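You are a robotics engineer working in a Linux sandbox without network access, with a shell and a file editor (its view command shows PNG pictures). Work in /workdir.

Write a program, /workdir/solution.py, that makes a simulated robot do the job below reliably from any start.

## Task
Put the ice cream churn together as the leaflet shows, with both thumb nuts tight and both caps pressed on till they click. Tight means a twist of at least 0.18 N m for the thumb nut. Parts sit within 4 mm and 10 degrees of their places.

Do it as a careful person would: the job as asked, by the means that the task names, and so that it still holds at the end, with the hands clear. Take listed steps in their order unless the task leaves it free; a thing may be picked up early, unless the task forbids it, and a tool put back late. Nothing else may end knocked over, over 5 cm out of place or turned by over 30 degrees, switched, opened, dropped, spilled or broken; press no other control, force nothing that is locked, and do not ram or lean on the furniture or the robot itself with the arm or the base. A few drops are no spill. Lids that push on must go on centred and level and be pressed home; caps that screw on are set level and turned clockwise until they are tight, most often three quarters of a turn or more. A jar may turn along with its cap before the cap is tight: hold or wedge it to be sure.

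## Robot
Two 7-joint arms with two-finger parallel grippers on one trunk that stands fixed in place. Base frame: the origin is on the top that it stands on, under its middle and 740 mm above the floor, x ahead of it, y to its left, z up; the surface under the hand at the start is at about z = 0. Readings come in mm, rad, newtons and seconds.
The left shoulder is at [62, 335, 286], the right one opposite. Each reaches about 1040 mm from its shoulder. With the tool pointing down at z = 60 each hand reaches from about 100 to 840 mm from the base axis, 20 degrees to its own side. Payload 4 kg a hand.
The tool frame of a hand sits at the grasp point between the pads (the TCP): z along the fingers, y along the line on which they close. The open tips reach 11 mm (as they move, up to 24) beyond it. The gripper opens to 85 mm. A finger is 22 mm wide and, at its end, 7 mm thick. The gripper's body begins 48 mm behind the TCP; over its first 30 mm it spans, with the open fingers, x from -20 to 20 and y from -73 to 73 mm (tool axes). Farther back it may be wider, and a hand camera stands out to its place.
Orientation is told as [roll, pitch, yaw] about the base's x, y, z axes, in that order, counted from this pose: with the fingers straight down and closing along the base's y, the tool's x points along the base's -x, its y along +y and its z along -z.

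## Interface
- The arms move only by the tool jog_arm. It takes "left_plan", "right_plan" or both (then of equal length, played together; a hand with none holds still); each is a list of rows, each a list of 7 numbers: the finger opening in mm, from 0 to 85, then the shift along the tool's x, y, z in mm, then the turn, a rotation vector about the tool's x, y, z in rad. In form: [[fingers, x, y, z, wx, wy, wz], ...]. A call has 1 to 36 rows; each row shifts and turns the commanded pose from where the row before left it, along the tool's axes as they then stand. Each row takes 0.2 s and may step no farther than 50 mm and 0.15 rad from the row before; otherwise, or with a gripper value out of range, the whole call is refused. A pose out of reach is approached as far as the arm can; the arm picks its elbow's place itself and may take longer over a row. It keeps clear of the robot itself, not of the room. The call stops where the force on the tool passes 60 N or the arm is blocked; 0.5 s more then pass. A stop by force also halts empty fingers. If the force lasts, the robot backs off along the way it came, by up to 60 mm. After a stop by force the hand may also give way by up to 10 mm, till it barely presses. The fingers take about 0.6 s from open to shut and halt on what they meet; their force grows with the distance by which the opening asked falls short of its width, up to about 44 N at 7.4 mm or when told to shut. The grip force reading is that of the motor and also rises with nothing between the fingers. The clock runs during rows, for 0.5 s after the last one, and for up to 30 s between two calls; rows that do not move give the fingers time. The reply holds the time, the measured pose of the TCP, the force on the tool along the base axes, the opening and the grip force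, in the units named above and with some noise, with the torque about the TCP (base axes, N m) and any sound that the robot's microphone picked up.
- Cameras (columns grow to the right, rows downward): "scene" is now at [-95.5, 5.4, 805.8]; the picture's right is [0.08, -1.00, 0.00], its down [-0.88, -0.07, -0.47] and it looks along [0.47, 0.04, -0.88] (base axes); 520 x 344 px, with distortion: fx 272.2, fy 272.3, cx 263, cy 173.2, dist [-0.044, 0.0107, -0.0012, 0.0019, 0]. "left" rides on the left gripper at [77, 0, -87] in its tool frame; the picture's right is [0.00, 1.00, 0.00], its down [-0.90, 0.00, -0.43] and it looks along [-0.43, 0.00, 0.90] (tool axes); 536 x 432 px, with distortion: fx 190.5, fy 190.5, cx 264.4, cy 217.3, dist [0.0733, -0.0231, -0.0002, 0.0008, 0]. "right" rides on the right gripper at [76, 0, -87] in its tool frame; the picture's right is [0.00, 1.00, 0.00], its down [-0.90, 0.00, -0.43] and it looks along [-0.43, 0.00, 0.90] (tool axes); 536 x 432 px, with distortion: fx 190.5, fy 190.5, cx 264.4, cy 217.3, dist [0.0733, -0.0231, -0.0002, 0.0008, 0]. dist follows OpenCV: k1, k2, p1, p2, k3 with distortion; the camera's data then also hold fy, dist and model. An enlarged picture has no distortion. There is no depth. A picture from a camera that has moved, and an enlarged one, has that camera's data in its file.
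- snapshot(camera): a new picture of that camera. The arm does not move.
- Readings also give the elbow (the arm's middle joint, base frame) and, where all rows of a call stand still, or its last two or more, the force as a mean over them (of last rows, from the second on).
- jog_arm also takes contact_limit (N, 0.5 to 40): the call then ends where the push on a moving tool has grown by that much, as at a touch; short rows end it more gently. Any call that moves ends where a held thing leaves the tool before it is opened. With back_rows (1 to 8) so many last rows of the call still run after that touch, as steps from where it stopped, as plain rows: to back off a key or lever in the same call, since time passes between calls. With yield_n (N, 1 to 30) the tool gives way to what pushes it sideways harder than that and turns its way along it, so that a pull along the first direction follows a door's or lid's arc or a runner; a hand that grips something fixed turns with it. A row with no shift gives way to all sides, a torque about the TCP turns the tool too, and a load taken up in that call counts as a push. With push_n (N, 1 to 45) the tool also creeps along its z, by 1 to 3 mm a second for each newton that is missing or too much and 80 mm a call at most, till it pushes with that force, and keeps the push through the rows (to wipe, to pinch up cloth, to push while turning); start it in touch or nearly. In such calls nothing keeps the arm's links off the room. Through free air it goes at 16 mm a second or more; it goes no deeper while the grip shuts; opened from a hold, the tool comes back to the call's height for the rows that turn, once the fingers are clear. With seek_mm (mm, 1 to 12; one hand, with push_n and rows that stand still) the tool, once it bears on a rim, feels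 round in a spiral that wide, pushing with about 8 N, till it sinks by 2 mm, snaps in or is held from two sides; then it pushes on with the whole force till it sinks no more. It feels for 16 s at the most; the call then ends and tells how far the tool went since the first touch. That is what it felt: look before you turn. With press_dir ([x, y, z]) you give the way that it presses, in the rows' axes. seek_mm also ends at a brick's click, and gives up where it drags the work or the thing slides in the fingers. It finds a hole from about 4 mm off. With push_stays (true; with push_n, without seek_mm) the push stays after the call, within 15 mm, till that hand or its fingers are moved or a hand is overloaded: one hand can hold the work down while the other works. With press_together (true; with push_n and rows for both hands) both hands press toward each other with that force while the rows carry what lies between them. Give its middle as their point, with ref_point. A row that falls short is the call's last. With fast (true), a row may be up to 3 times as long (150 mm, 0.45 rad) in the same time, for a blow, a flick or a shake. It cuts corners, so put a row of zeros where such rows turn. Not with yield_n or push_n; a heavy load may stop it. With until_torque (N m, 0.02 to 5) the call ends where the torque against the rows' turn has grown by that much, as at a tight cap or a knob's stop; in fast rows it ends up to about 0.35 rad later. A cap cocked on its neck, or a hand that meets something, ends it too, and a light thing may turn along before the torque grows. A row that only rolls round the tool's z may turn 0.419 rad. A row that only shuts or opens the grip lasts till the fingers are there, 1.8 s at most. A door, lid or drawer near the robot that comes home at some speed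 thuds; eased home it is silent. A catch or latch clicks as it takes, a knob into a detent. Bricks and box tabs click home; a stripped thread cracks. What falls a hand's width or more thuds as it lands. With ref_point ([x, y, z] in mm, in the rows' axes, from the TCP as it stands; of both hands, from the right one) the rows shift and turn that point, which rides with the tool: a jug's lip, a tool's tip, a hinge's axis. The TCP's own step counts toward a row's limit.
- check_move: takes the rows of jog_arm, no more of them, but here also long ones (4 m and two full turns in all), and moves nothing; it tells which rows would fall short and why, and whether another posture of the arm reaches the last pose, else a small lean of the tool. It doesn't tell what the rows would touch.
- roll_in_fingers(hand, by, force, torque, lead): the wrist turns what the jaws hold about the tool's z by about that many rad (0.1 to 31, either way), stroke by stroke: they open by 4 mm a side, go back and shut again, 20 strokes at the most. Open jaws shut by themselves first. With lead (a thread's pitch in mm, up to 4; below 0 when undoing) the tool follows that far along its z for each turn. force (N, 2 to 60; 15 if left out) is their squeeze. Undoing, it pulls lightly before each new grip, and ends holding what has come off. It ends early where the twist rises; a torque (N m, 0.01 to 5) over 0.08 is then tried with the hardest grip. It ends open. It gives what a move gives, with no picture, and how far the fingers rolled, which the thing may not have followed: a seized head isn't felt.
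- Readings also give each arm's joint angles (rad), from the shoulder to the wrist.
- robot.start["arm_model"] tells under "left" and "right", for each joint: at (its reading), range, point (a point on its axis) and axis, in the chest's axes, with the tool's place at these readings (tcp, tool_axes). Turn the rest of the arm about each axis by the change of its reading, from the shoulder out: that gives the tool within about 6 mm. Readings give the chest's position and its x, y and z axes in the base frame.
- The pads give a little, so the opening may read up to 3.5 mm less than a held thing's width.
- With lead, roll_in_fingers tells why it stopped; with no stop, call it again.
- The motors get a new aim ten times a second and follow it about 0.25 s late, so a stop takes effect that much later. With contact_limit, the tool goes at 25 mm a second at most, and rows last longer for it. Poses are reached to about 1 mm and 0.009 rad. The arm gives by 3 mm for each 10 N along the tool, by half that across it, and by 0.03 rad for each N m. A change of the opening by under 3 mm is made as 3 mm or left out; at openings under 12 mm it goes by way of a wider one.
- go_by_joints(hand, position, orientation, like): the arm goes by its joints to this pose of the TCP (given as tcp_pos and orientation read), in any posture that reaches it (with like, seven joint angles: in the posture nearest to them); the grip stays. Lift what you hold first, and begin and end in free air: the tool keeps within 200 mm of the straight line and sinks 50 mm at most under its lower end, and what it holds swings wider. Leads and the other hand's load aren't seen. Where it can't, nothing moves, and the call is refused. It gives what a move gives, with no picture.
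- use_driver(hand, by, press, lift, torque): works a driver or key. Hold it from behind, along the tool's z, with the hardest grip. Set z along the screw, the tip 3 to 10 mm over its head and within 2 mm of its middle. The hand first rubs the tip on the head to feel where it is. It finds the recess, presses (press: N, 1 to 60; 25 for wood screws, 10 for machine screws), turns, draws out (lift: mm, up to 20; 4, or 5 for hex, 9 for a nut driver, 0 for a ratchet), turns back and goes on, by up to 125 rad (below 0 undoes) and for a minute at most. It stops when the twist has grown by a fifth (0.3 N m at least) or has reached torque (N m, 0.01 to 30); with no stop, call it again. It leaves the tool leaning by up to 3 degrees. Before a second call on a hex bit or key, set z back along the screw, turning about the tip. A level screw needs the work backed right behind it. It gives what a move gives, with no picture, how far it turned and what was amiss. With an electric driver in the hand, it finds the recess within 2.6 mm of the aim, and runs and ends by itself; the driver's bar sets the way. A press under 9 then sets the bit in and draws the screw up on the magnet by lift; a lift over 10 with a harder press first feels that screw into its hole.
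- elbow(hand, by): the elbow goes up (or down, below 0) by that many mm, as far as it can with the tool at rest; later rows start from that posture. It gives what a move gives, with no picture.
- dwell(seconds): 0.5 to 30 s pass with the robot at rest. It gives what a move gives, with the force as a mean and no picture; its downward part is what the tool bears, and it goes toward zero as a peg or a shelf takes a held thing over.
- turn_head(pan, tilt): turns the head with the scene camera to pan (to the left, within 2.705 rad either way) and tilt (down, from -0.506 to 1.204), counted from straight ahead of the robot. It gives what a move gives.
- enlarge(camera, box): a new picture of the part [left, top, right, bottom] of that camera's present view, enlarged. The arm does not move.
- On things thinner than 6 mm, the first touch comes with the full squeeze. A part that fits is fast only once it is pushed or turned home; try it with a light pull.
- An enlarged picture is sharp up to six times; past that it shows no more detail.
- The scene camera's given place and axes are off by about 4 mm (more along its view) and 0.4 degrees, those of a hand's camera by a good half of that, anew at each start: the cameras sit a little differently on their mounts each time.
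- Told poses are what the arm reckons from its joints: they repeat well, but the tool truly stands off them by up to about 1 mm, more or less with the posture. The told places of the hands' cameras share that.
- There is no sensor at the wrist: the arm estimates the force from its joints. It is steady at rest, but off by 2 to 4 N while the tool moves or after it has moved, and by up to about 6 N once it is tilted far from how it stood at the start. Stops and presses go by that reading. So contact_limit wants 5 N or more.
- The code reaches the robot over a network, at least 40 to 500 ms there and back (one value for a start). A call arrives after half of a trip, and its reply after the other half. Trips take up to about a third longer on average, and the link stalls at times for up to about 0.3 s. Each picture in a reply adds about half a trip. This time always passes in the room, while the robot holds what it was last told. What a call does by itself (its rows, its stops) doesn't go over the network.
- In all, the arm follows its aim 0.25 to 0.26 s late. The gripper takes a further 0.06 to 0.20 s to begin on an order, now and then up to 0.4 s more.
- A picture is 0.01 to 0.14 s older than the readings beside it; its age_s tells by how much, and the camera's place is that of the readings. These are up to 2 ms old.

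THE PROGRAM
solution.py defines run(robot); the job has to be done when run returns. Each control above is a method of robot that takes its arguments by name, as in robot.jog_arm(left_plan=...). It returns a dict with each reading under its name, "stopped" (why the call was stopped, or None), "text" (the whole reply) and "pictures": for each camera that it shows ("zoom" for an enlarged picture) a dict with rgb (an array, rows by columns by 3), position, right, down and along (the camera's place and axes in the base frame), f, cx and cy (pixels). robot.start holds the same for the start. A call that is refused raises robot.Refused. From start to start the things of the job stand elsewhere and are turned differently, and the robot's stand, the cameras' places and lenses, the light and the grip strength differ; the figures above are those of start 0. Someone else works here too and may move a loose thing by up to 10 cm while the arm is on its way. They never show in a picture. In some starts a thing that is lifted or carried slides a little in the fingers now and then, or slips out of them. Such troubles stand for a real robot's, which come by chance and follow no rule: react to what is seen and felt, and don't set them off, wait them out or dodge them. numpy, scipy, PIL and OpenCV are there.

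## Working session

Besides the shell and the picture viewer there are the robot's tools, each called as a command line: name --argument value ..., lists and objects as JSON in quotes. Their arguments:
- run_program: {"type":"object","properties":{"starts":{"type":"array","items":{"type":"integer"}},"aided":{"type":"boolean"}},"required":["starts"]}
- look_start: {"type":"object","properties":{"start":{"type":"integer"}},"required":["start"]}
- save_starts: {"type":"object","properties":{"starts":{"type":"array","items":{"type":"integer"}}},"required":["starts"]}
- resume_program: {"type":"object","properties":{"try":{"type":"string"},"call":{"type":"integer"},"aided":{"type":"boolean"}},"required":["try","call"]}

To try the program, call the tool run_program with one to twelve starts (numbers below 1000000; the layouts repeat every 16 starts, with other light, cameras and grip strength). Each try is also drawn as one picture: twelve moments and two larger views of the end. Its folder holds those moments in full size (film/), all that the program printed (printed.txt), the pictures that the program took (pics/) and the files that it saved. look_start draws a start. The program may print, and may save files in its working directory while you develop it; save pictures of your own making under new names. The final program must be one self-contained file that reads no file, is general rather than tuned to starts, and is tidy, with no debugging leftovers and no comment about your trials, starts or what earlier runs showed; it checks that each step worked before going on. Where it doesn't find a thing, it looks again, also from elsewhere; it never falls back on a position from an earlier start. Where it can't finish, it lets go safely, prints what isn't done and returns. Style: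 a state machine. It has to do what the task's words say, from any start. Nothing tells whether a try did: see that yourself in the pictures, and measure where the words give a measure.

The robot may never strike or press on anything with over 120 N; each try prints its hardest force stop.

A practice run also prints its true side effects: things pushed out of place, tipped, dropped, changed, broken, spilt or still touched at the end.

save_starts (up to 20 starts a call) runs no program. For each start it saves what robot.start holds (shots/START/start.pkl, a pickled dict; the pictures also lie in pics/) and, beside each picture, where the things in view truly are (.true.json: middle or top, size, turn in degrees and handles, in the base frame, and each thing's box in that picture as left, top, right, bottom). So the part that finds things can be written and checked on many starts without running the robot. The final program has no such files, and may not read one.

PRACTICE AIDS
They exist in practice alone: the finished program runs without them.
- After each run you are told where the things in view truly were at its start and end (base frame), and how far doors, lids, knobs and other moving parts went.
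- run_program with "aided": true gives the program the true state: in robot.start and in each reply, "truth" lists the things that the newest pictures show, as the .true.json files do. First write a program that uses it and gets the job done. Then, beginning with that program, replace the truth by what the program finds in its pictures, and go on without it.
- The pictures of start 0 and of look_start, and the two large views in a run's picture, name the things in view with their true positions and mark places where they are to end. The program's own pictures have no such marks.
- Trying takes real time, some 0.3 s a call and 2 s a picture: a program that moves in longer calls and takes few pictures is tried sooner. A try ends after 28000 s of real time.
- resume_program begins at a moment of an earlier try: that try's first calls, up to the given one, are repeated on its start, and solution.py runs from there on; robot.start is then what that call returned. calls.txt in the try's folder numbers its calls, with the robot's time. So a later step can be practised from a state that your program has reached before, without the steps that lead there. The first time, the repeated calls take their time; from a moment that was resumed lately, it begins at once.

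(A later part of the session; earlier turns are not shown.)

```bash
cd /workdir; cat tail_dev.py; cat dev.py; cat plan_test.py; cat why.py; cat ed.py
```

```text
import pickle, re, builtins
LOG=open('log.txt','w')
def print(*a):
    builtins.print(*a,file=LOG,flush=True)
    if str(a[0]).startswith(('TROUBLE','DONE','Not')): builtins.print(*a)
np.set_printoptions(precision=2, suppress=True, linewidth=200)
NAMES={'churn tub':TUB,'cream can':CAN,'dasher shaft':DASHER,'wooden scraper':SCRAPER,'can lid':LID,'bridge bar':BRIDGE,'bearing collar':COLLAR,'thumb nut':NUT,'crank arm':CRANK,'shaft cap':SHAFT_CAP,'crank grip':GRIP,'grip cap':GRIP_CAP}
def brief(text):
    return ' | '.join(l for l in text.split('\n') if not re.match(r'(left_|right_|clock|chest|head pan|(left|right) joints allow)',l))
def true_place(t):
    p=upright(*t['centre'][:2],t['foot_top_z'][0],np.radians(t['yaw']))
    return p@upright(-31.5,0) if t['name']=='crank arm' else p
class Dev(Job):
    n=0
    def survey(self):
        self.records=[]
        for t in self.robot.start['truth']:
            if t['name'] in NAMES: self.parts.append(Part(NAMES[t['name']],true_place(t)))
            else:
                self.fixtures+=leaflet_discs(upright(*t['centre'][:2],0,np.radians(t['yaw'])))
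        self.the(TUB).fitted=True
        for h in self.hands.values():
            h.unwind()
        return self.choose
    def log(self,what,part,place,share,views,screens,before=None):
        before=part.place if before is None else before
        d=inverse(before)@place
        print(f'[{self.n}]',what,part.kind.name,round(float(share),2),'at',place[:3,3].round(1),round(np.degrees(yaw_of(place)),1),'moved',d[:3,3].round(1),np.degrees(turn_of(d)).round(1),self.truth_of(part,place))
        for v in views:
            im=v.rgb[:,:,::-1].copy()
            for u,w in Edges(part.kind.shape,place,v,screens).pixels: cv2.circle(im,(int(u*16),int(w*16)),10,(0,255,0),-1,cv2.LINE_AA,4)
            cv2.putText(im,f'{self.n} {what} {share:.2f}',(4,16),0,.55,(0,255,255),2)
            cv2.imwrite(f'fit{self.n:03d}'+'b'*views.index(v)+'.jpg',im)
            self.records.append((self.n,what,part.kind.name,place,share,{k:x for k,x in v.__dict__.items() if k!='blurred'}))
        self.n+=1
    def truth_of(self,part,place):
        name=[k for k,v in NAMES.items() if v is part.kind][0]
        ts=[t for t in self.robot.truth if t['name']==name]
        if not ts: return ''
        t=min(ts,key=lambda t:apart(true_place(t),place))
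        c=apply(place,(31.5 if part.kind is CRANK else 0,0,t['size'][2]/2))
        return f"| true-mine {np.round(t['centre']-c,1)} yaw {t['yaw']} tilt {t['tilt']} z {t['foot_top_z']}"
    def log_now(self):
        self.robot.snapshot(camera=self.hand.name)
        p=self.hand.tool@self.hand.in_hand if self.hand.load else self.part.place
        print('    now',self.part.kind.name,p[:3,3],self.truth_of(self.part,p),'call',self.robot.calls)
class Proxy:
    def __init__(self,robot):
        self.robot,self.start,self.Refused,self.calls=robot,robot.start,robot.Refused,0
        self.truth=robot.start.get('truth',[])
    def __getattr__(self,name):
        def f(**k):
            self.calls+=1
            r=getattr(self.robot,name)(**k)
            if r.get('pictures') and 'truth' in r: self.truth=r['truth']
            b=brief(r['text'])
            if name in ('jog_arm','elbow','go_by_joints') and b and 'changed by as much' not in b: print('    *',self.calls,b[:300])
            return r
        return f
def run(robot):
    job=Dev(Proxy(robot))
    try: job.run()
    except Trouble as e: print('TROUBLE',e)
    finally: pickle.dump(job.records,open('records.pkl','wb'))
import json,glob,os,pickle
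import numpy as np, cv2
src=''.join(open(f).read() for f in sorted(glob.glob('/workdir/src/[a-y]_*.py')))
exec(src)
def loadpic(f):
    f=f[:-4] if f.endswith('.png') else f
    p=json.load(open(f+'.json'))
    p={k:(np.array(v) if isinstance(v,list) else v) for k,v in p.items()}
    p['rgb']=cv2.imread(f+'.png')[:,:,::-1].copy()
    return p
def draw(shape,place,view,screens=(),k=1,im=None,col=(0,255,0)):
    if im is None: im=cv2.resize(view.rgb[:,:,::-1],None,fx=k,fy=k,interpolation=cv2.INTER_CUBIC)
    e=Edges(shape,place,view,screens)
    for u,v in e.pixels: cv2.circle(im,(int(((u+.5)*k-.5)*16),int(((v+.5)*k-.5)*16)),12,col,-1,cv2.LINE_AA,4)
    return im
from meas import sheet
np.set_printoptions(precision=3,suppress=True,linewidth=160)
def things(s):
    out=[]
    for c in ('scene','left','right'):
        for t in json.load(open(f'/workdir/shots/{s}/pics/000_{c}.true.json'))['things']:
            if not any(o['name']==t['name'] and o['centre']==t['centre'] for o in out): out.append(t)
    return out
def start_of(s): return pickle.load(open(f'/workdir/shots/{s}/start.pkl','rb'))
from dev import *
import sys,time
exec(open('tail_dev.py').read().split('class Dev')[0].replace('def print','def print_'))
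class R:
    def __init__(s,k): s.start=start_of(k)
def setup(k):
    job=Job(R(k))
    for t in things(k):
        if t['name'] in NAMES: job.parts.append(Part(NAMES[t['name']],true_place(t)))
        else: job.fixtures+=leaflet_discs(upright(*t['centre'][:2],0,np.radians(t['yaw'])))
    job.the(TUB).fitted=True
    return job
if __name__=='__main__':
  for k in range(16):
    job=setup(k); out=[]
    for step in STEPS:
        parts=[p for p in job.parts if p.kind is step.kind and not p.fitted]
        if not parts: out.append(step.kind.name+':unseen'); job.steps.pop(0); continue
        part=parts[0]; txt=''
        for hand in job.hands.values():
            pk=[any(job.ways_to_pick(hand,part,part.place,h) for h in step.kind.holds(l)) for l in LEANS]
            ft=any(job.ways_to_fit(hand,h) for h in step.kind.holds(0))
            txt+=hand.name[0].upper() if pk[0] and ft else ''
            if not(pk[0] and ft): txt+='('+hand.name[0]+':'+(f'p{LEANS[pk.index(True)]}' if any(pk) else '')+('f' if ft else '')+')'
        if 'L' not in txt and 'R' not in txt: out.append(step.kind.name+txt)
        part.place,part.fitted=job.seat(),True; job.steps.pop(0)
    print(k,out)
from plan_test import *
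def owner(job,d):
    for p in job.parts:
        if (np.abs(p.discs()-d).sum(1)<1e-6).any(): return p.kind.name
    return 'mast' if d[0]==0 else 'arm' if d[3]==TALL else 'leaflet'
for k in range(16):
    job=setup(k)
    for step in STEPS:
        parts=[p for p in job.parts if p.kind is step.kind and not p.fitted]
        if not parts: job.steps.pop(0); continue
        part=parts[0]
        ok=any(job.ways_to_pick(hand,part,part.place,h) and job.ways_to_fit(hand,h) for hand in job.hands.values() for h in step.kind.holds(0))
        if not ok:
            print(k,step.kind.name,part.place[:2,3].round(),round(np.degrees(yaw_of(part.place))))
            for hand in job.hands.values():
                best=None; discs=job.discs(part); hull=gripper_hull(part.kind.opening)
                for h in step.kind.holds(0):
                    for t in turns_of(part.place,part.kind.period):
                        g=t@h; pts=apply(g,hull)
                        m=np.maximum(level_gaps(pts,discs),pts[:,2:]-discs[:,3]); i,j=np.unravel_index(m.argmin(),m.shape)
                        c=(abs(hand.polar(g)[3])<WRIST_TWIST,m.min(),owner(job,discs[j]),hull[i].round(),round(hand.spare_reach(g)),round(hand.polar(g)[1]),round(hand.polar(g)[3],2))
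                        if best is None or c[:2]>best[:2]: best=c
                print('    ',hand.name,'room %.0f'%best[1],*best[2:4],'reach,dist,twist',best[4:])
        part.place,part.fitted=job.seat(),True; job.steps.pop(0)
def sub(f,a,b,n=1):
    f='/workdir/'+f
    s=open(f).read()
    assert a in s,(f,a)
    open(f,'w').write(s.replace(a,b) if n==0 else s.replace(a,b,n))
def between(f,a,b,new):
    f='/workdir/'+f
    s=open(f).read(); i=s.index(a); j=s.index(b,i+1) if b else len(s)
    open(f,'w').write(s[:i]+new+s[j:])
```

```bash
cd /workdir; ls runs | tail -20; cat runs/022_start2/log.txt | cut -c1-260 | head -120
```

```text
016_start9
017_start0
017_start3
017_start4
017_start9
018_start0
019_start0
020_start0
021_start0
022_start0
022_start14
022_start2
022_start9
023_start2
024_start9
025_start9
026_start0
026_start2
026_start9
027_start0
calibrated left [ 0.77  0.05  0.01  1.64 -0.68 -1.35  0.    0.    0.  ] [ 0.87  0.03  0.01  1.12 -0.05 -1.29  0.    0.    0.  ] 0.7641115
[0] locate cream can 0.87 at [166.8 -57.6   0. ] -154.0 moved [ 0.  -0.5  0. ] [ 0. -0.  0.] | true-mine [ 0.2 -0.4 -0. ] yaw -154.0 tilt 0 z [0.0, 106.0]
gap 4.4 force [ 0.4 -1.3  0.4] tool [-0.05  0.58 -0.08]
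[1] held cream can 0.78 at [166.8 -56.6   0.4] -109.0 moved [-0.9 -0.2  0.4] [-0.3  0.2 -0. ] | true-mine [-0.1 -0.2 -0.4] yaw -155.0 tilt 0 z [0.0, 106.0]
[2] locate tub 0.83 at [392.9  27.1   0.1] -27.8 moved [-0.1  0.5  0.1] [-0.  -0.  -0.2] | true-mine [-0.9 -0.1 -0.1] yaw -28.0 tilt 0 z [0.0, 162.0]
[3] held cream can 0.74 at [392.8  28.3 141.5] -27.8 moved [-0.2  0.6 -0.8] [ 0.4 -0.  -0. ] | true-mine [ 0.5  0.2 -0.5] yaw -74.0 tilt 1 z [140.0, 249.0]
  way in None
[4] held cream can 0.77 at [393.1  27.5  39.3] -27.9 moved [0.1 0.3 0.1] [0.2 0.  0. ] | true-mine [ 0.1 -0.2 -0.3] yaw -74.0 tilt 1 z [38.0, 146.0]
  down stopped in row 17 off seat [0.4 0.4 0.2] z 12.3 force [ 1.   1.5 -1.3]
    now cream can [392.91  27.15  12.3 ] | true-mine [ 0.1 -0.1 -0.3] yaw -74.0 tilt 0 z [12.0, 119.0] call 46
    now cream can [392.91  27.15  12.3 ] | true-mine [ 0.1 -0.1 -0.3] yaw -74.0 tilt 0 z [12.0, 118.0] call 49
[5] locate dasher 0.66 at [  82.  -152.3    0. ] 44.2 moved [ 0.5 -0.9  0. ] [ 0.   0.  -0.8] | true-mine [-1.   0.3 -0. ] yaw 45.0 tilt 0 z [0.0, 167.0]
gap 5.1 force [-0.9  0.   1.5] tool [-0.28  0.06 -0.12]
[6] held dasher 0.77 at [  81.5 -152.9    0.5] -135.7 moved [0.8 0.2 0.5] [-0.1 -0.4  0. ] | true-mine [-1.   0.6 -0.5] yaw 45.0 tilt 0 z [0.0, 167.0]
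[7] locate cream can 0.83 at [393.5  27.   12.2] -27.8 moved [ 0.6  0.2 -0.1] [-0. -0.  0.] | true-mine [-0.5 -0.  -0.2] yaw -74.0 tilt 0 z [12.0, 118.0]
[8] held dasher 0.77 at [394.4  27.5 142. ] -27.9 moved [ 0.4 -0.1  0.2] [-0.  -0.1 -0.1] | true-mine [-0.1  0.3 -1. ] yaw 152.0 tilt 0 z [141.0, 308.0]
  way in None
[9] held dasher 0.79 at [393.   27.2  44.5] -28.0 moved [-0.2  0.  -0.1] [ 0.   0.1 -0.1] | true-mine [-0.7 -0.4 -0.5] yaw 152.0 tilt 0 z [44.0, 211.0]
  down stopped in row 18 off seat [-0.2 -0.1  0.5] z 16.7 force [ 0.  -0.3  0.6]
    now dasher [393.51  27.02  16.71] | true-mine [-0.5 -0.  -0.7] yaw 152.0 tilt 0 z [16.0, 183.0] call 72
    now dasher [393.51  27.02  16.71] | true-mine [-0.5  1.  -0.7] yaw 152.0 tilt 0 z [16.0, 183.0] call 75
[10] locate scraper 0.65 at [ 198.5 -269.1   22. ] 44.7 moved [ 0.3 -0.4  0. ] [ 0.   0.  -0.3] | true-mine [-0.5  0.1  0.5] yaw 45.0 tilt 0 z [22.0, 79.0]
gap 11.9 force [-0.8  0.   1.2] tool [0.8  0.02 0.64]
[11] held scraper 0.45 at [ 198.8 -269.1   22.6] -135.3 moved [-0.2  0.2  0.5] [-0.3  0.1  0. ] | true-mine [-0.9  0.3 -0.1] yaw 45.0 tilt 1 z [22.0, 79.0]
[12] locate dasher 0.81 at [393.7  27.   16.7] -28.6 moved [ 0.1  0.1 -0. ] [ 0.  -0.  -0.8] | true-mine [-0.7  1.  -0.7] yaw 152.0 tilt 0 z [16.0, 183.0]
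[13] held scraper 0.61 at [402.7 -23.3 141.2] -28.0 moved [ 0.1 -0.  -0.1] [-0.2 -0.2  0. ] | true-mine [-0.8  0.4 -0.7] yaw 152.0 tilt 0 z [141.0, 198.0]
  way in None
[14] held scraper 0.62 at [422.1  11.8 102.7] -28.4 moved [ 0.1 -0.   0.1] [-0.1 -0.1  0. ] | true-mine [-0.2  0.2 -0.2] yaw 152.0 tilt 0 z [102.0, 160.0]
  down stopped in row 30 off seat [ 0.6 -0.7 -1.3] z 49.4 force [-0.4 -0.5  1.6]
    now scraper [421.75  11.72  49.41] | true-mine [0.2 0.3 0.1] yaw 151.0 tilt 1 z [49.0, 107.0] call 98
    now scraper [421.75  11.72  49.41] | true-mine [-0.8  0.3  0.1] yaw 151.0 tilt 1 z [49.0, 107.0] call 101
[15] locate scraper 0.57 at [ 155.5 -226.9   22. ] 44.6 moved [-1.  -0.2  0. ] [-0.  -0.  -0.4] | true-mine [0.5 0.9 0.5] yaw 45.0 tilt 0 z [22.0, 79.0]
gap 11.9 force [ 0.  -1.   0.9] tool [-0.14  0.07  0.15]
[16] held scraper 0.51 at [ 155.8 -226.2   22.1] 44.7 moved [0.7 0.3 0.1] [-0.3 -0.5  0. ] | true-mine [0.5 0.3 0.4] yaw 45.0 tilt 0 z [22.0, 79.0]
[17] locate dasher 0.61 at [395.   26.5  16.7] -28.2 moved [1.4 0.1 0. ] [-0.   0.   0.4] | true-mine [-1.   0.5 -0.7] yaw 151.0 tilt 1 z [15.0, 183.0]
[18] held scraper 0.62 at [345.8   7.4 141.3] -28.4 moved [-0.5 -0.   0.3] [-0.1  0.7  0. ] | true-mine [-0.2 -0.4 -0.8] yaw -28.0 tilt 1 z [141.0, 198.0]
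  way in None
[19] held scraper 0.58 at [367.3  41.3 103.4] -28.4 moved [0.5 0.1 0.3] [ 0.1 -0.3  0. ] | true-mine [-1.2  0.7 -0.9] yaw -28.0 tilt 0 z [102.0, 159.0]
  down stopped in row 30 off seat [-0.5  0.3  0.2] z 50.9 force [ 0.1 -0.1  1.5]
    now scraper [366.8   41.61  50.89] | true-mine [-1.8  0.4 -0.4] yaw -28.0 tilt 0 z [50.0, 107.0] call 126
    now scraper [366.8   41.61  50.89] | true-mine [-2.8  0.4 -0.4] yaw -28.0 tilt 0 z [50.0, 107.0] call 129
[20] locate lid 0.87 at [ 301.3 -188.2    0.1] 51.0 moved [ 0.  -0.3  0.1] [ 0. -0. -0.] | true-mine [-0.3  0.2  0.4] yaw 51.0 tilt 0 z [0.0, 25.0]
gap 29.6 force [-0.8 -0.2  1.2] tool [ 0.13 -0.21  0.59]
[21] held lid 0.73 at [ 301.8 -188.2    0.4] -69.0 moved [0.2 0.5 0.3] [-0.   0.5 -0. ] | true-mine [-0.8  0.3  0.1] yaw 52.0 tilt 0 z [0.0, 25.0]
[22] locate dasher 0.81 at [393.   27.8  16.7] -28.1 moved [-2.4  0.2  0. ] [ 0.  -0.   0.1] | true-mine [ 0.   0.2 -0.7] yaw 152.0 tilt 0 z [16.0, 183.0]
[23] held lid 0.72 at [341.1  77.9 202.7] -43.0 moved [-0. -0. -0.] [-0.1  0.  -0. ] | true-mine [-0.2  0.  -0.2] yaw 78.0 tilt 0 z [202.0, 228.0]
[24] held lid 0.71 at [392.8  28.1 190.3] -43.0 moved [ 0. -0.  0.] [-0. -0. -0.] | true-mine [ 0.2 -0.1 -0.8] yaw 78.0 tilt 0 z [190.0, 215.0]
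  down stopped in row 6  off seat [ 0.  -0.1 -0.2] z 111.5 force [-0.4 -0.5  2.1]
    now lid [392.97  27.75 111.54] | true-mine [ 0.  -0.8 -0. ] yaw 78.0 tilt 0 z [111.0, 136.0] call 149
    now lid [392.97  27.75 111.54] | true-mine [ 0.  -0.8 -0. ] yaw 78.0 tilt 0 z [111.0, 136.0] call 152
[25] locate bridge 0.97 at [547.3 292.5   0. ] -127.1 moved [-0.5 -0.1  0. ] [ 0.   0.  -0.1] | true-mine [-0.3 -0.5 -0. ] yaw -127.0 tilt 0 z [0.0, 10.0]
gap 42.2 force [-0.8  0.5  1.8] tool [ 0.45  0.04 -0.34]
[26] held bridge 0.95 at [546.9 292.4  -0.1] 52.9 moved [-0.2  0.2 -0.1] [-0.  -0.1  0. ] | true-mine [ 0.1 -0.4  0.1] yaw -127.0 tilt 0 z [0.0, 10.0]
[27] locate tub 0.92 at [393.   26.4   0. ] -27.5 moved [ 0.4 -0.6 -0. ] [-0.  -0.   0.3] | true-mine [-1.   0.6 -0. ] yaw -28.0 tilt 0 z [0.0, 162.0]
[28] held bridge 0.89 at [327.3 -34.4 272.5] -27.5 moved [ 0.   0.  -0.4] [-0.  -0.1 -0. ] | true-mine [-0.4 -0.7  0.5] yaw 153.0 tilt 1 z [272.0, 284.0]
  way in None
[29] held bridge 0.9 at [393.   26.3 167.6] -27.5 moved [-0.1  0.  -0.1] [-0.  -0.3 -0. ] | true-mine [ 0.  -0.3  0.4] yaw 153.0 tilt 1 z [167.0, 179.0]
  down stopped in row 19 off seat [-0.3  0.2  0.1] z 138.2 force [ 0.1 -0.3 -1.1]
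    now bridge [393.02  26.42 138.15] | true-mine [-0.  -0.4 -0.2] yaw 153.0 tilt 0 z [138.0, 148.0] call 173
    now bridge [393.02  26.42 138.15] | true-mine [-0.  -0.4 -0.2] yaw 153.0 tilt 0 z [138.0, 148.0] call 176
[30] locate collar 0.92 at [586.1 105.5   0. ] 124.0 moved [-0.5  0.2  0. ] [-0.  0. -0.] | true-mine [-0.1  0.5 -0. ] yaw 124.0 tilt 0 z [0.0, 8.0]
gap 25.5 force [-1.2  0.7  3.2] tool [ 0.33 -0.07  0.72]
[31] held collar 0.68 at [586.1 105.7  -0.2] 49.0 moved [ 0.2  0.1 -0.2] [ 0.  -0.2 -0. ] | true-mine [-0.1  0.3  0.2] yaw 125.0 tilt 0 z [0.0, 8.0]
[32] locate dasher 0.71 at [392.8  27.5  16.7] -28.3 moved [-0.  -0.2  0. ] [-0.  -0.  -0.2] | true-mine [ 0.2 -0.5 -0.7] yaw 152.0 tilt 0 z [16.0, 183.0]
[33] held collar 0.68 at [367.5  51.4 202.5] -42.7 moved [ 0.  0. -0.] [-0.  -0.1  0. ] | true-mine [-0.5 -0.4  0.5] yaw 33.0 tilt 1 z [203.0, 211.0]
[34] held collar 0.68 at [392.9  27.8 190.1] -43.2 moved [-0. -0. -0.] [-0. -0.  0.] | true-mine [ 0.1 -0.8 -0.1] yaw 32.0 tilt 0 z [190.0, 198.0]
  down stopped in row 24 off seat [ 0.3  0.2 -1. ] z 147.8 force [ 0.7 -0.3  1.1]
    now collar [392.84  27.54 147.78] | true-mine [ 0.2 -0.5  0.2] yaw 32.0 tilt 0 z [148.0, 156.0] call 193
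    now collar [392.84  27.54 147.78] | true-mine [ 0.2 -0.5  0.2] yaw 32.0 tilt 0 z [148.0, 156.0] call 196
   posture right [ 0.35  0.57 -0.82  1.32  0.41  1.43  1.87] [-0.47  0.11 -0.82  0.    0.41  0.06 -0.33]
calibrated right [-0.69  0.16  0.    0.25 -1.62 -6.03  0.    0.    0.  ] [-0.77  0.22  0.   -0.5  -1.36 -6.08  0.    0.    0.  ] 0.8045625
[35] locate thumb nut 0.81 at [300.8 194.8  -0. ] -47.0 moved [ 0.  -0.3 -0. ] [0. 0. 0.] | true-mine [0.2 0.2 0. ] yaw -47.0 tilt 0 z [0.0, 16.0]
gap 25.5 force [-0.1 -1.   0.3] tool [0.33 0.12 0.34]
[36] held thumb nut 0.72 at [300.7 194.8   0.3] 73.0 moved [0.  0.  0.4] [-0.  -0.1 -0. ] | true-mine [ 0.3  0.2 -0.3] yaw -47.0 tilt 0 z [0.0, 16.0]
[37] locate tub 0.89 at [391.9  26.9   0.1] -27.3 moved [-0.4 -0.3  0. ] [-0. -0.  0.] | true-mine [ 0.1  0.1 -0.1] yaw -28.0 tilt 0 z [0.0, 162.0]
[38] held thumb nut 0.72 at [449.7 -37.5 182.5] 32.8 moved [ 0. -0. -0.] [-0.  -0.1 -0. ] | true-mine [ 0.3 -0.5 -0.5] yaw -87.0 tilt 0 z [182.0, 198.0]
[39] held thumb nut 0.73 at [479.8 -18.4 170.4] 32.8 moved [ 0. -0.  0.] [ 0.  -0.2 -0. ] | true-mine [ 0.2 -0.5 -0.4] yaw -87.0 tilt 0 z [170.0, 186.0]
  down stopped in row 12 off seat [0. 0. 6.] z 154.1 force [ 0.7 -0.2  0.4]
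  roll fingers rolled: 15.882 | strokes: 6 off seat [ 0.6 -0.8  3.9]
    now thumb nut [480.5  -19.34 151.96] | true-mine [-0.6  0.4 -1. ] yaw 82.0 tilt 0 z [151.0, 167.0] call 229
  roll fingers rolled: 15.708 | strokes: 6 off seat [ 0.9 -0.7  1.5]
    now thumb nut [480.8  -19.22 149.56] | true-mine [-0.8  0.3 -0.6] yaw -98.0 tilt 0 z [149.0, 165.0] call 231
  roll fingers rolled: 7.103 | strokes: 5 | stopped: the twist at the wrist rose to the torque asked for off seat [ 0.2 -0.1  0.9]
    now thumb nut [480.06 -18.62 148.97] | true-mine [ 0.  -0.4 -1. ] yaw -97.0 tilt 0 z [148.0, 164.0] call 233
    now thumb nut [479.9  -18.55 148.06] | true-mine [ 0.1 -0.5 -0.1] yaw -97.0 tilt 0 z [148.0, 164.0] call 234
    now thumb nut [479.9  -18.55 148.06] | true-mine [ 0.1 -0.5 -0.1] yaw -97.0 tilt 0 z [148.0, 164.0] call 237
[40] locate thumb nut 0.76 at [728.  180.2   0. ] 141.0 moved [ 0.1 -0.1  0. ] [-0.  0. -0.] | true-mine [-0.  -0.2 -0. ] yaw 141.0 tilt 0 z [0.0, 16.0]
gap 25.5 force [1.2 0.3 0.2] tool [ 0.26  0.34 -0.38]
[41] held thumb nut 0.45 at [728.  180.6   0.6] 21.0 moved [0.2 0.5 0.6] [-0.  -0.1 -0. ] | true-mine [-0.   0.4 -0.6] yaw 141.0 tilt 0 z [0.0, 16.0]
[42] locate tub 0.92 at [392.7  26.9   0.1] -27.8 moved [0.7 0.3 0. ] [-0.   0.  -0.4] | true-mine [ 0.3  0.1 -0.1] yaw -28.0 tilt 0 z [0.0, 162.0]
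[43] held thumb nut 0.66 at [272.3  89.3 182.4] -27.3 moved [-0.   0.2 -0. ] [-0.  0. -0.] | true-mine [-0.3 -0.3 -0.4] yaw 93.0 tilt 0 z [182.0, 198.0]
[44] held thumb nut 0.63 at [304.8  73.3 170.1] -27.9 moved [-0.1  0.  -0.1] [0.  0.1 0. ] | true-mine [-0.8 -0.3 -0.1] yaw 92.0 tilt 0 z [170.0, 186.0]
  down stopped in row 10 off seat [ 0.2 -0.   6.4] z 154.5 force [-0.3 -0.3  1.2]
  roll fingers rolled: 16.93 | strokes: 6 off seat [0.  0.5 4.2]
    now thumb nut [305.14  73.48 152.31] | true-mine [-0.  -0.5 -1.3] yaw -156.0 tilt 0 z [151.0, 167.0] call 259
  roll fingers rolled: 15.708 | strokes: 6 off seat [-0.   0.1  2.1]
    now thumb nut [305.06  73.12 150.21] | true-mine [ 0.1 -0.1 -1.2] yaw 24.0 tilt 0 z [149.0, 165.0] call 261
  roll fingers rolled: 9.425 | strokes: 6 off seat [ 0.1 -0.8  2.5]
    now thumb nut [305.16  72.24 150.61] | true-mine [-0.   0.8 -2.6] yaw 85.0 tilt 0 z [148.0, 164.0] call 263
    now thumb nut [305.09  72.99 148.07] | true-mine [-0.1  0.  -0.1] yaw 85.0 tilt 0 z [148.0, 164.0] call 264
    now thumb nut [305.09  72.99 148.07] | true-mine [-0.1  0.  -0.1] yaw 85.0 tilt 0 z [148.0, 164.0] call 267
[45] locate crank arm 0.89 at [680. 157.   0.] -179.6 moved [-0.5 -1.   0. ] [0.  0.  0.4] | true-mine [-0.5 -0.8 -0. ] yaw -180.0 tilt 0 z [0.0, 74.0]
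gap 24.1 force [ 0.2 -0.4  1.2] tool [ 0.35 -0.57  0.62]
[46] held crank arm 0.89 at [679.8 156.7   0.2] -179.9 moved [0.1 0.3 0.2] [-0.   0.4 -0.2] | true-mine [-0.1 -0.6  0. ] yaw -180.0 tilt 0 z [0.0, 74.0]
[47] locate dasher 0.82 at [392.6  27.5  16.7] -28.2 moved [-0.2 -0.2  0. ] [-0.  -0.   0.1] | true-mine [ 0.4  0.5 -0.7] yaw 152.0 tilt 0 z [16.0, 183.0]
[48] held crank arm 0.84 at [373.3  -7.3 202.9] 151.5 moved [ 0.3  0.  -0.5] [ 0.  -0.2 -0.1] | true-mine [ 0.4 -0.6  0. ] yaw 152.0 tilt 0 z [203.0, 278.0]
[49] held crank arm 0.83 at [392.2  27.5 190.4] 151.6 moved [ 0.1  0.  -0.3] [ 0.  -0.2 -0. ] | true-mine [ 0.4 -0.4  0.5] yaw 152.0 tilt 0 z [191.0, 266.0]
  down stopped in row 21 off seat [-0.6  0.2 -1.7] z 155.1 force [ 0.3 -0.5  2.4]
    now crank arm [392.61  27.46 155.06] | true-mine [-0.9 -0.4  0.9] yaw 152.0 tilt 1 z [154.0, 231.0] call 285
    now crank arm [392.61  27.46 155.06] | true-mine [-0.9 -0.4  0.9] yaw 152.0 tilt 2 z [154.0, 231.0] call 288
[50] locate shaft cap 0.69 at [768.9 367.9  -0. ] 165.0 moved [ 0.   0.1 -0. ] [-0. -0.  0.] | true-mine [0.1 0.1 0. ] yaw 165.0 tilt 0 z [0.0, 18.0]
gap 21.8 force [-0.4 -0.8  1.9] tool [-0.54  0.03 -0.51]
[51] held shaft cap 0.47 at [768.  368.2  -0.7] 0.0 moved [-0.9  0.4 -0.7] [-0.  -0.6  0. ] | true-mine [ 1.1 -0.2  0.7] yaw 165.0 tilt 0 z [0.0, 18.0]
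[52] locate dasher 0.8 at [392.5  27.2  16.7] -28.7 moved [ 0.  -0.3  0. ] [ 0.  -0.  -0.5] | true-mine [ 0.5 -0.2 -0.7] yaw 152.0 tilt 0 z [16.0, 183.0]
[53] held shaft cap 0.54 at [365.7  53.5 202.6] -43.3 moved [-0.4  0.  -0.4] [ 0.   0.4 -0. ] | true-mine [ 0.3 -0.5  1.4] yaw 122.0 tilt 1 z [204.0, 222.0]
[54] held shaft cap 0.51 at [392.5  27.2 190.8] -43.7 moved [-0.1  0.  -0.1] [ 0. -0.  0.] | true-mine [ 0.4 -1.3  1.2] yaw 121.0 tilt 0 z [192.0, 210.0]
  down stopped in row 14 off seat [ 0.2 -0.2 -1.5] z 171.3 force [-0.4 -0.6  0.7]
    * 307 heard: snap
  push heard: snap off seat [ 1.9 -1.7 -5.5] force [-3.   3.9 28.8]
    now shaft cap [392.52  27.21 167.25] | true-mine [ 1.5 -2.2  3.8] yaw 123.0 tilt 1 z [171.0, 190.0] call 308
```

View /workdir/start0/pics/000_scene.png

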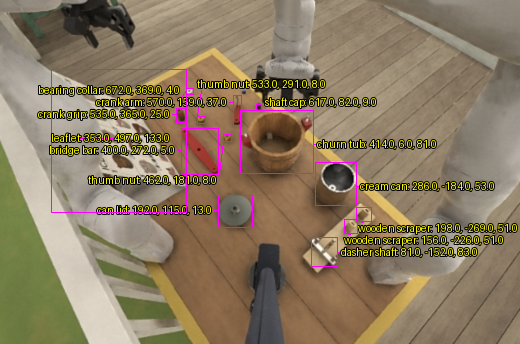

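```bash
cd /workdir; python3 why.py; ls runs; grep -l "left the tool" runs/*/*.txt
```

```text
3 bridge [555. 436.] 41
     left room 1 leaflet [ -8. -46.  11.] reach,dist,twist (217, 505, np.float64(0.52))
     right room 1 leaflet [ -8. -46.  11.] reach,dist,twist (-191, 914, np.float64(-0.29))
3 grip cap [298. 259.] -68
     left room 0 tub [-15.  67. -76.] reach,dist,twist (3, 250, np.float64(0.7))
     right room 0 tub [-15.  67. -76.] reach,dist,twist (84, 638, np.float64(-0.81))
4 crank arm [244. 138.] -134
     left room -3 tub [-15. -68. -76.] reach,dist,twist (26, 274, np.float64(-1.39))
     right room -3 tub [-15. -68. -76.] reach,dist,twist (226, 475, np.float64(2.71))
5 bridge [174. 429.] 98
     left room 35 arm [-15. -70. -76.] reach,dist,twist (-96, 148, np.float64(1.03))
     right room 35 arm [-15. -70. -76.] reach,dist,twist (-48, 770, np.float64(0.28))
6 bridge [ 83. 571.] 86
     left room 75 shaft cap [  0.  68. -57.] reach,dist,twist (-10, 237, np.float64(0.03))
     right room 75 shaft cap [  0.  68. -57.] reach,dist,twist (-182, 905, np.float64(-0.05))
6 collar [206. 392.] -129
     left room 40 arm [  0.  68. -76.] reach,dist,twist (-87, 157, np.float64(-1.58))
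     right room 40 arm [  0.  68. -76.] reach,dist,twist (-17, 739, np.float64(-2.58))
6 thumb nut [368. 403.] 178
     left room 84 crank grip [-54. -17. -81.] reach,dist,twist (68, 316, np.float64(1.32))
     right room 84 crank grip [-54. -17. -81.] reach,dist,twist (-74, 797, np.float64(0.36))
6 thumb nut [178. 464.] 71
     left room 30 grip cap [11. 22. 22.] reach,dist,twist (-70, 175, np.float64(-0.64))
     right room 30 grip cap [11. 22. 22.] reach,dist,twist (-83, 806, np.float64(-1.24))
6 grip cap [221. 470.] -96
     left room 109 arm [-15. -67. -76.] reach,dist,twist (-35, 210, np.float64(0.77))
     right room 109 arm [-15. -67. -76.] reach,dist,twist (-96, 819, np.float64(0.09))
7 crank arm [804. 295.] -138
     left room 75 shaft cap [ 15.  65. -57.] reach,dist,twist (-17, 740, np.float64(-2.35))
     right room 75 shaft cap [-15. -65. -57.] reach,dist,twist (-246, 968, np.float64(0.03))
8 scraper [ 70. 150.] -90
     left room 22 scraper [  8. -30.  17.] reach,dist,twist (-38, 182, np.float64(-0.04))
     right room 22 scraper [ 8. 30. 17.] reach,dist,twist (228, 483, np.float64(0.02))
8 bridge [ 238. -477.] -96
     left room 41 grip cap [ 14.  54. -21.] reach,dist,twist (-107, 830, np.float64(-0.32))
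     right room 41 grip cap [ 14.  54. -21.] reach,dist,twist (-21, 226, np.float64(-1.0))
8 shaft cap [  90. -547.] 124
     left room 59 grip cap [-20.   0. -48.] reach,dist,twist (-159, 882, np.float64(-1.53))
     right room 59 grip cap [-20.   0. -48.] reach,dist,twist (-32, 214, np.float64(-1.63))
8 grip cap [ 171. -533.] 124
     left room 126 arm [-54.  17. -81.] reach,dist,twist (-152, 874, np.float64(-0.32))
     right room 126 arm [-54.  17. -81.] reach,dist,twist (-20, 226, np.float64(-0.7))
10 scraper [ 127. -269.] 45
     left room -13 arm [-54.   0. -81.] reach,dist,twist (113, 601, np.float64(2.26))
     right room -13 arm [-54.   0. -81.] reach,dist,twist (-108, 90, np.float64(-0.01))
11 shaft cap [792. 254.] -145
     left room 98 grip cap [-15.  67. -76.] reach,dist,twist (-17, 740, np.float64(-1.37))
     right room 98 grip cap [-15.  67. -76.] reach,dist,twist (-215, 937, np.float64(-2.16))
002_start1
003_start8
004_start8
005_start8
006_start0
007_start0
008_start5
009_start5
010_start3
011_start3
012_start13
012_start7
013_start0
013_start4
014_start0
015_start0
016_start0
016_start1
016_start4
016_start9
017_start0
017_start3
017_start4
017_start9
018_start0
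019_start0
020_start0
021_start0
022_start0
022_start14
022_start2
022_start9
023_start2
024_start9
025_start9
026_start0
026_start2
026_start9
027_start0
runs/016_start1/printed.txt
runs/016_start4/printed.txt
```

```bash
cd /workdir; tail -n 12 runs/016_start1/printed.txt | cut -c1-400; echo; tail -n 12 runs/016_start4/printed.txt | cut -c1-400; tail -n 12 runs/016_start1/calls.txt | cut -c1-200; tail -n 8 runs/016_start4/calls.txt | cut -c1-200; cat shots/3/pics/000_scene.true.json | head -c 1500
```

```text
         ~~~~~~~^^
  File "solution.py", line 884, in run
    state = state()
  File "solution.py", line 1062, in carry
    hand.travel(raised(over @ pose((*step.peek, 0)), 12), self.discs())
    ~~~~~~~~~~~^^^^^^^^^^^^^^^^^^^^^^^^^^^^^^^^^^^^^^^^^^^^^^^^^^^^^^^^
  File "solution.py", line 809, in travel
    self.move(poses)
    ~~~~~~~~~^^^^^^^
  File "solution.py", line 651, in move
    raise Trouble(f"the {self.name} hand was stopped: {stop}")
<run_path>.Trouble: the left hand was stopped: stopped in row 20 (left hand): the held thing left the tool; the commanded pose is now the measured one

         ~~~~~~~^^
  File "solution.py", line 884, in run
    state = state()
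  File "solution.py", line 1078, in insert
    hand.go_exactly(over, tip)
    ~~~~~~~~~~~~~~~^^^^^^^^^^^
  File "solution.py", line 670, in go_exactly
    self.move(self.straight(above, 12) + [above] + self.straight(aim, 2, above))
    ~~~~~~~~~^^^^^^^^^^^^^^^^^^^^^^^^^^^^^^^^^^^^^^^^^^^^^^^^^^^^^^^^^^^^^^^^^^^
  File "solution.py", line 651, in move
    raise Trouble(f"the {self.name} hand was stopped: {stop}")
<run_path>.Trouble: the left hand was stopped: stopped in row 6 (left hand): the held thing left the tool; the commanded pose is now the measured one
160 330.8 s jog_arm
161 332.9 s jog_arm
162 333.2 s snapshot
163 339.9 s jog_arm
164 340.2 s enlarge
165 342.7 s jog_arm
166 344.6 s jog_arm
167 346.2 s jog_arm
168 348.1 s jog_arm
169 348.3 s enlarge
170 350.7 s jog_arm
171 355.3 s jog_arm
166 322.4 s enlarge
167 324.5 s jog_arm
168 331.5 s jog_arm
169 331.6 s enlarge
170 331.8 s enlarge
171 333.5 s jog_arm
172 335.3 s jog_arm
173 338.3 s jog_arm
{"time_s": 0.0, "things": [{"name": "churn tub", "centre": [241.0, 134.0, 81.0], "size": [226.0, 176.0, 162.0], "yaw": -52.0, "tilt": 0, "foot_top_z": [0.0, 162.0], "box": [195, 153, 256, 208]}, {"name": "cream can", "centre": [390.0, -98.0, 53.0], "size": [100.0, 100.0, 106.0], "yaw": -22.0, "tilt": 0, "foot_top_z": [0.0, 106.0], "box": [278, 134, 305, 169]}, {"name": "dasher shaft", "centre": [81.0, -152.0, 83.0], "size": [88.0, 12.0, 166.0], "yaw": 45.0, "tilt": 0, "foot_top_z": [0.0, 167.0], "box": [296, 220, 319, 241]}, {"name": "can lid", "centre": [297.0, -201.0, 13.0], "size": [104.0, 104.0, 25.0], "yaw": -50.0, "tilt": 0, "foot_top_z": [0.0, 25.0], "box": [303, 167, 328, 190]}, {"name": "wooden scraper", "centre": [198.0, -269.0, 51.0], "size": [22.0, 12.0, 57.0], "yaw": 45.0, "tilt": 0, "foot_top_z": [22.0, 79.0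], "box": [333, 193, 344, 204]}, {"name": "wooden scraper", "centre": [156.0, -226.0, 51.0], "size": [22.0, 12.0, 57.0], "yaw": 45.0, "tilt": 0, "foot_top_z": [22.0, 79.0], "box": [322, 203, 333, 214]}, {"name": "bridge bar", "centre": [555.0, 436.0, 5.0], "size": [224.0, 42.0, 10.0], "yaw": 41.0, "tilt": 0, "foot_top_z": [0.0, 10.0], "box": [162, 109, 188, 141]}, {"name": "bearing collar", "centre": [491.0, 69.0, 4.0], "size": [26.0, 26.0, 8.0], "yaw": 101.0, "tilt": 0, "foot_top_z": [0.0, 8.0], "box": [248, 135, 254, 140]}, {"name": "crank arm", "centre": [548.0, 228.0, 37.0], "size": [89.0, 26.0, 74.0], "yaw": -164.0, "tilt": 0, "foot_top_z": [0.0, 74.0], 
```

View /workdir/shots/3/pics/000_scene.png

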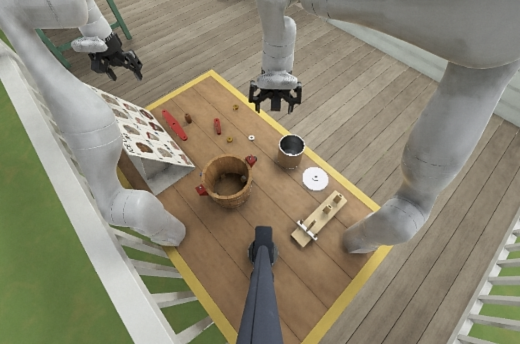

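```bash
cd /workdir; for r in 016_start1 016_start4 017_start4 017_start3 022_start0 022_start14 022_start9; do echo == $r; cat runs/$r/log.txt runs/$r/printed.txt 2>/dev/null | grep -E "SLID|held|thud|left the" | cut -c1-210 | awk '/SLID/{print; getline; print; next} /left the|thud/{print}' ; done; grep -E "held (collar|bridge)" runs/016_start4/printed.txt runs/016_start1/printed.txt | cut -c1-250
```

```text
== 016_start1
  SLID 0.21158856 0.8356727
[3] held cream can 0.84 at [359.8  18.8 135.8] -59.0 moved [-0.3  0.4 -6. ] [0.1 0.6 0. ] | true-mine [ 0.1 -0.2  0.2] yaw 1.0 tilt 1 z [135.0, 243.0]
  SLID 0.76737785 0.8467329
[9] held dasher 0.85 at [360.3  16.1  43.6] -58.5 moved [ 1.1 -0.1 -2.1] [-0.1 -1.   0.1] | true-mine [ 0.3 -0.5  2.4] yaw 122.0 tilt 0 z [45.0, 212.0]
  SLID 0.6292314 0.688217
[13] held scraper 0.69 at [342.4 -30.4 138. ] -58.3 moved [-0.6 -0.2 -3.4] [-0.1 -0.7 -0. ] | true-mine [-0.1 -1.   1.5] yaw -58.0 tilt 0 z [140.0, 197.0]
    * 171 heard: thud | stopped in row 20 (left hand): the held thing left the tool; the commanded pose is now the measured one
<run_path>.Trouble: the left hand was stopped: stopped in row 20 (left hand): the held thing left the tool; the commanded pose is now the measured one
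== 016_start4
  SLID 0.7615417 0.92781454
[1] held cream can 0.93 at [202.2 -98.7   0.3] 54.0 moved [-1.3 -0.3  0.3] [-0.  -0.1 -0. ] | true-mine [-0.2  0.7 -0.3] yaw -142.0 tilt 0 z [0.0, 106.0]
  SLID 0.67769444 0.81916904
[21] held lid 0.82 at [ 444.9 -107.4   -0.5] -67.0 moved [ 0.6 -0.1 -0.6] [ 0.1 -1.6 -0. ] | true-mine [0.3 0.1 1.1] yaw 144.0 tilt 0 z [0.0, 25.0]
    * 173 stopped in row 6 (left hand): the held thing left the tool; the commanded pose is now the measured one
<run_path>.Trouble: the left hand was stopped: stopped in row 6 (left hand): the held thing left the tool; the commanded pose is now the measured one
== 017_start4
  SLID 0.83606887 0.9093194
[1] held cream can 0.91 at [201.4 -98.    0.2] 54.0 moved [-1.   0.3  0.2] [-0.2  0.   0. ] | true-mine [ 0.7  0.8 -0.2] yaw -142.0 tilt 0 z [0.0, 106.0]
  SLID 0.36748487 0.62724555
[19] held scraper 0.63 at [343.6  38.8 101.7] 46.0 moved [ 1.6  0.  -0.6] [ 0.   0.1 -0. ] | true-mine [-0.5 -1.9 -1.2] yaw 46.0 tilt 2 z [100.0, 158.0]
  SLID 0.68807876 0.8414851
[21] held lid 0.84 at [ 445.3 -106.7   -0.3] -67.0 moved [ 0.3  0.2 -0.3] [-0.  -1.8  0. ] | true-mine [-0.1 -0.7  0.8] yaw 144.0 tilt 0 z [0.0, 25.0]
  SLID 0.16833112 0.6838915
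[23] held lid 0.68 at [300.1  20.1 199.7] 31.0 moved [-0.5 -0.2 -6.1] [-0.3  1.9 -0. ] | true-mine [ 0.5 -0.4 -0.2] yaw -116.0 tilt 1 z [198.0, 226.0]
== 017_start3
  SLID 0.7192266 0.8405446
[9] held dasher 0.84 at [241.7 133.2  41.3] -51.9 moved [ 0.8 -0.1 -3.9] [-0.  -0.7  0.1] | true-mine [-0.4 -0.2  1.7] yaw 128.0 tilt 0 z [42.0, 209.0]
  SLID 0.3062689 0.6380813
[18] held scraper 0.64 at [189.6 134.9 135.9] -52.0 moved [-0.8  0.3 -6.3] [0.1 0.2 0. ] | true-mine [-0.6  0.2  0.6] yaw -52.0 tilt 0 z [136.0, 194.0]
== 022_start0
== 022_start14
  SLID 0.24467279 0.31971982
[16] held scraper 0.32 at [ 153.6 -227.4   13.3] 44.4 moved [-3.3  0.4 -8.7] [ 0.  -2.9  0. ] | true-mine [2.4 2.4 9.2] yaw 45.0 tilt 1 z [22.0, 79.0]
  SLID 0.37457886 0.64393264
[18] held scraper 0.64 at [379.9 100.1 148.2] -127.6 moved [2.5 0.2 6.4] [-0.3  2.2 -0.1] | true-mine [-0.3 -1.1  2.3] yaw -127.0 tilt 3 z [150.0, 208.0]
== 022_start9
runs/016_start4/printed.txt:[26] held bridge 0.96 at [606.2 444.5  -0.2] 54.0 moved [-0.3  0.3 -0.1] [-0.   0.2  0.1] | true-mine [-0.2  0.4  0.2] yaw -126.0 tilt 0 z [0.0, 10.0]
runs/016_start4/printed.txt:[28] held bridge 0.9 at [399.9  24.  181.5] 44.6 moved [-0.2 -0.  -0.4] [ 0.  -0.3 -0. ] | true-mine [0.1 0.  0.5] yaw -135.0 tilt 1 z [182.0, 193.0]
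runs/016_start1/printed.txt:[26] held bridge 0.91 at [539.6 269.8  -0.1] -65.6 moved [-0.2  0.4 -0.1] [-0.  -0.1  0.1] | true-mine [-0.6 -0.8  0.1] yaw 114.0 tilt 0 z [0.0, 10.0]
runs/016_start1/printed.txt:[28] held bridge 0.88 at [317.7  -8.8 182.8] -58.6 moved [-0.1  0.1 -0.1] [-0.  -0.2 -0. ] | true-mine [-0.7 -0.2  0.2] yaw 121.0 tilt 0 z [183.0, 194.0]
runs/016_start1/printed.txt:[29] held bridge 0.87 at [359.7  16.9 169.6] -58.3 moved [ 0.1  0.  -0.2] [-0.   0.1 -0. ] | true-mine [-0.7  0.1  0.4] yaw 122.0 tilt 0 z [170.0, 180.0]
runs/016_start1/printed.txt:[31] held collar 0.7 at [695.3 220.7  -0.8] -58.0 moved [-0.3 -0.2 -0.7] [ 0.  0. -0.] | true-mine [-0.3 -0.7  0.8] yaw -133.0 tilt 0 z [0.0, 8.0]
```

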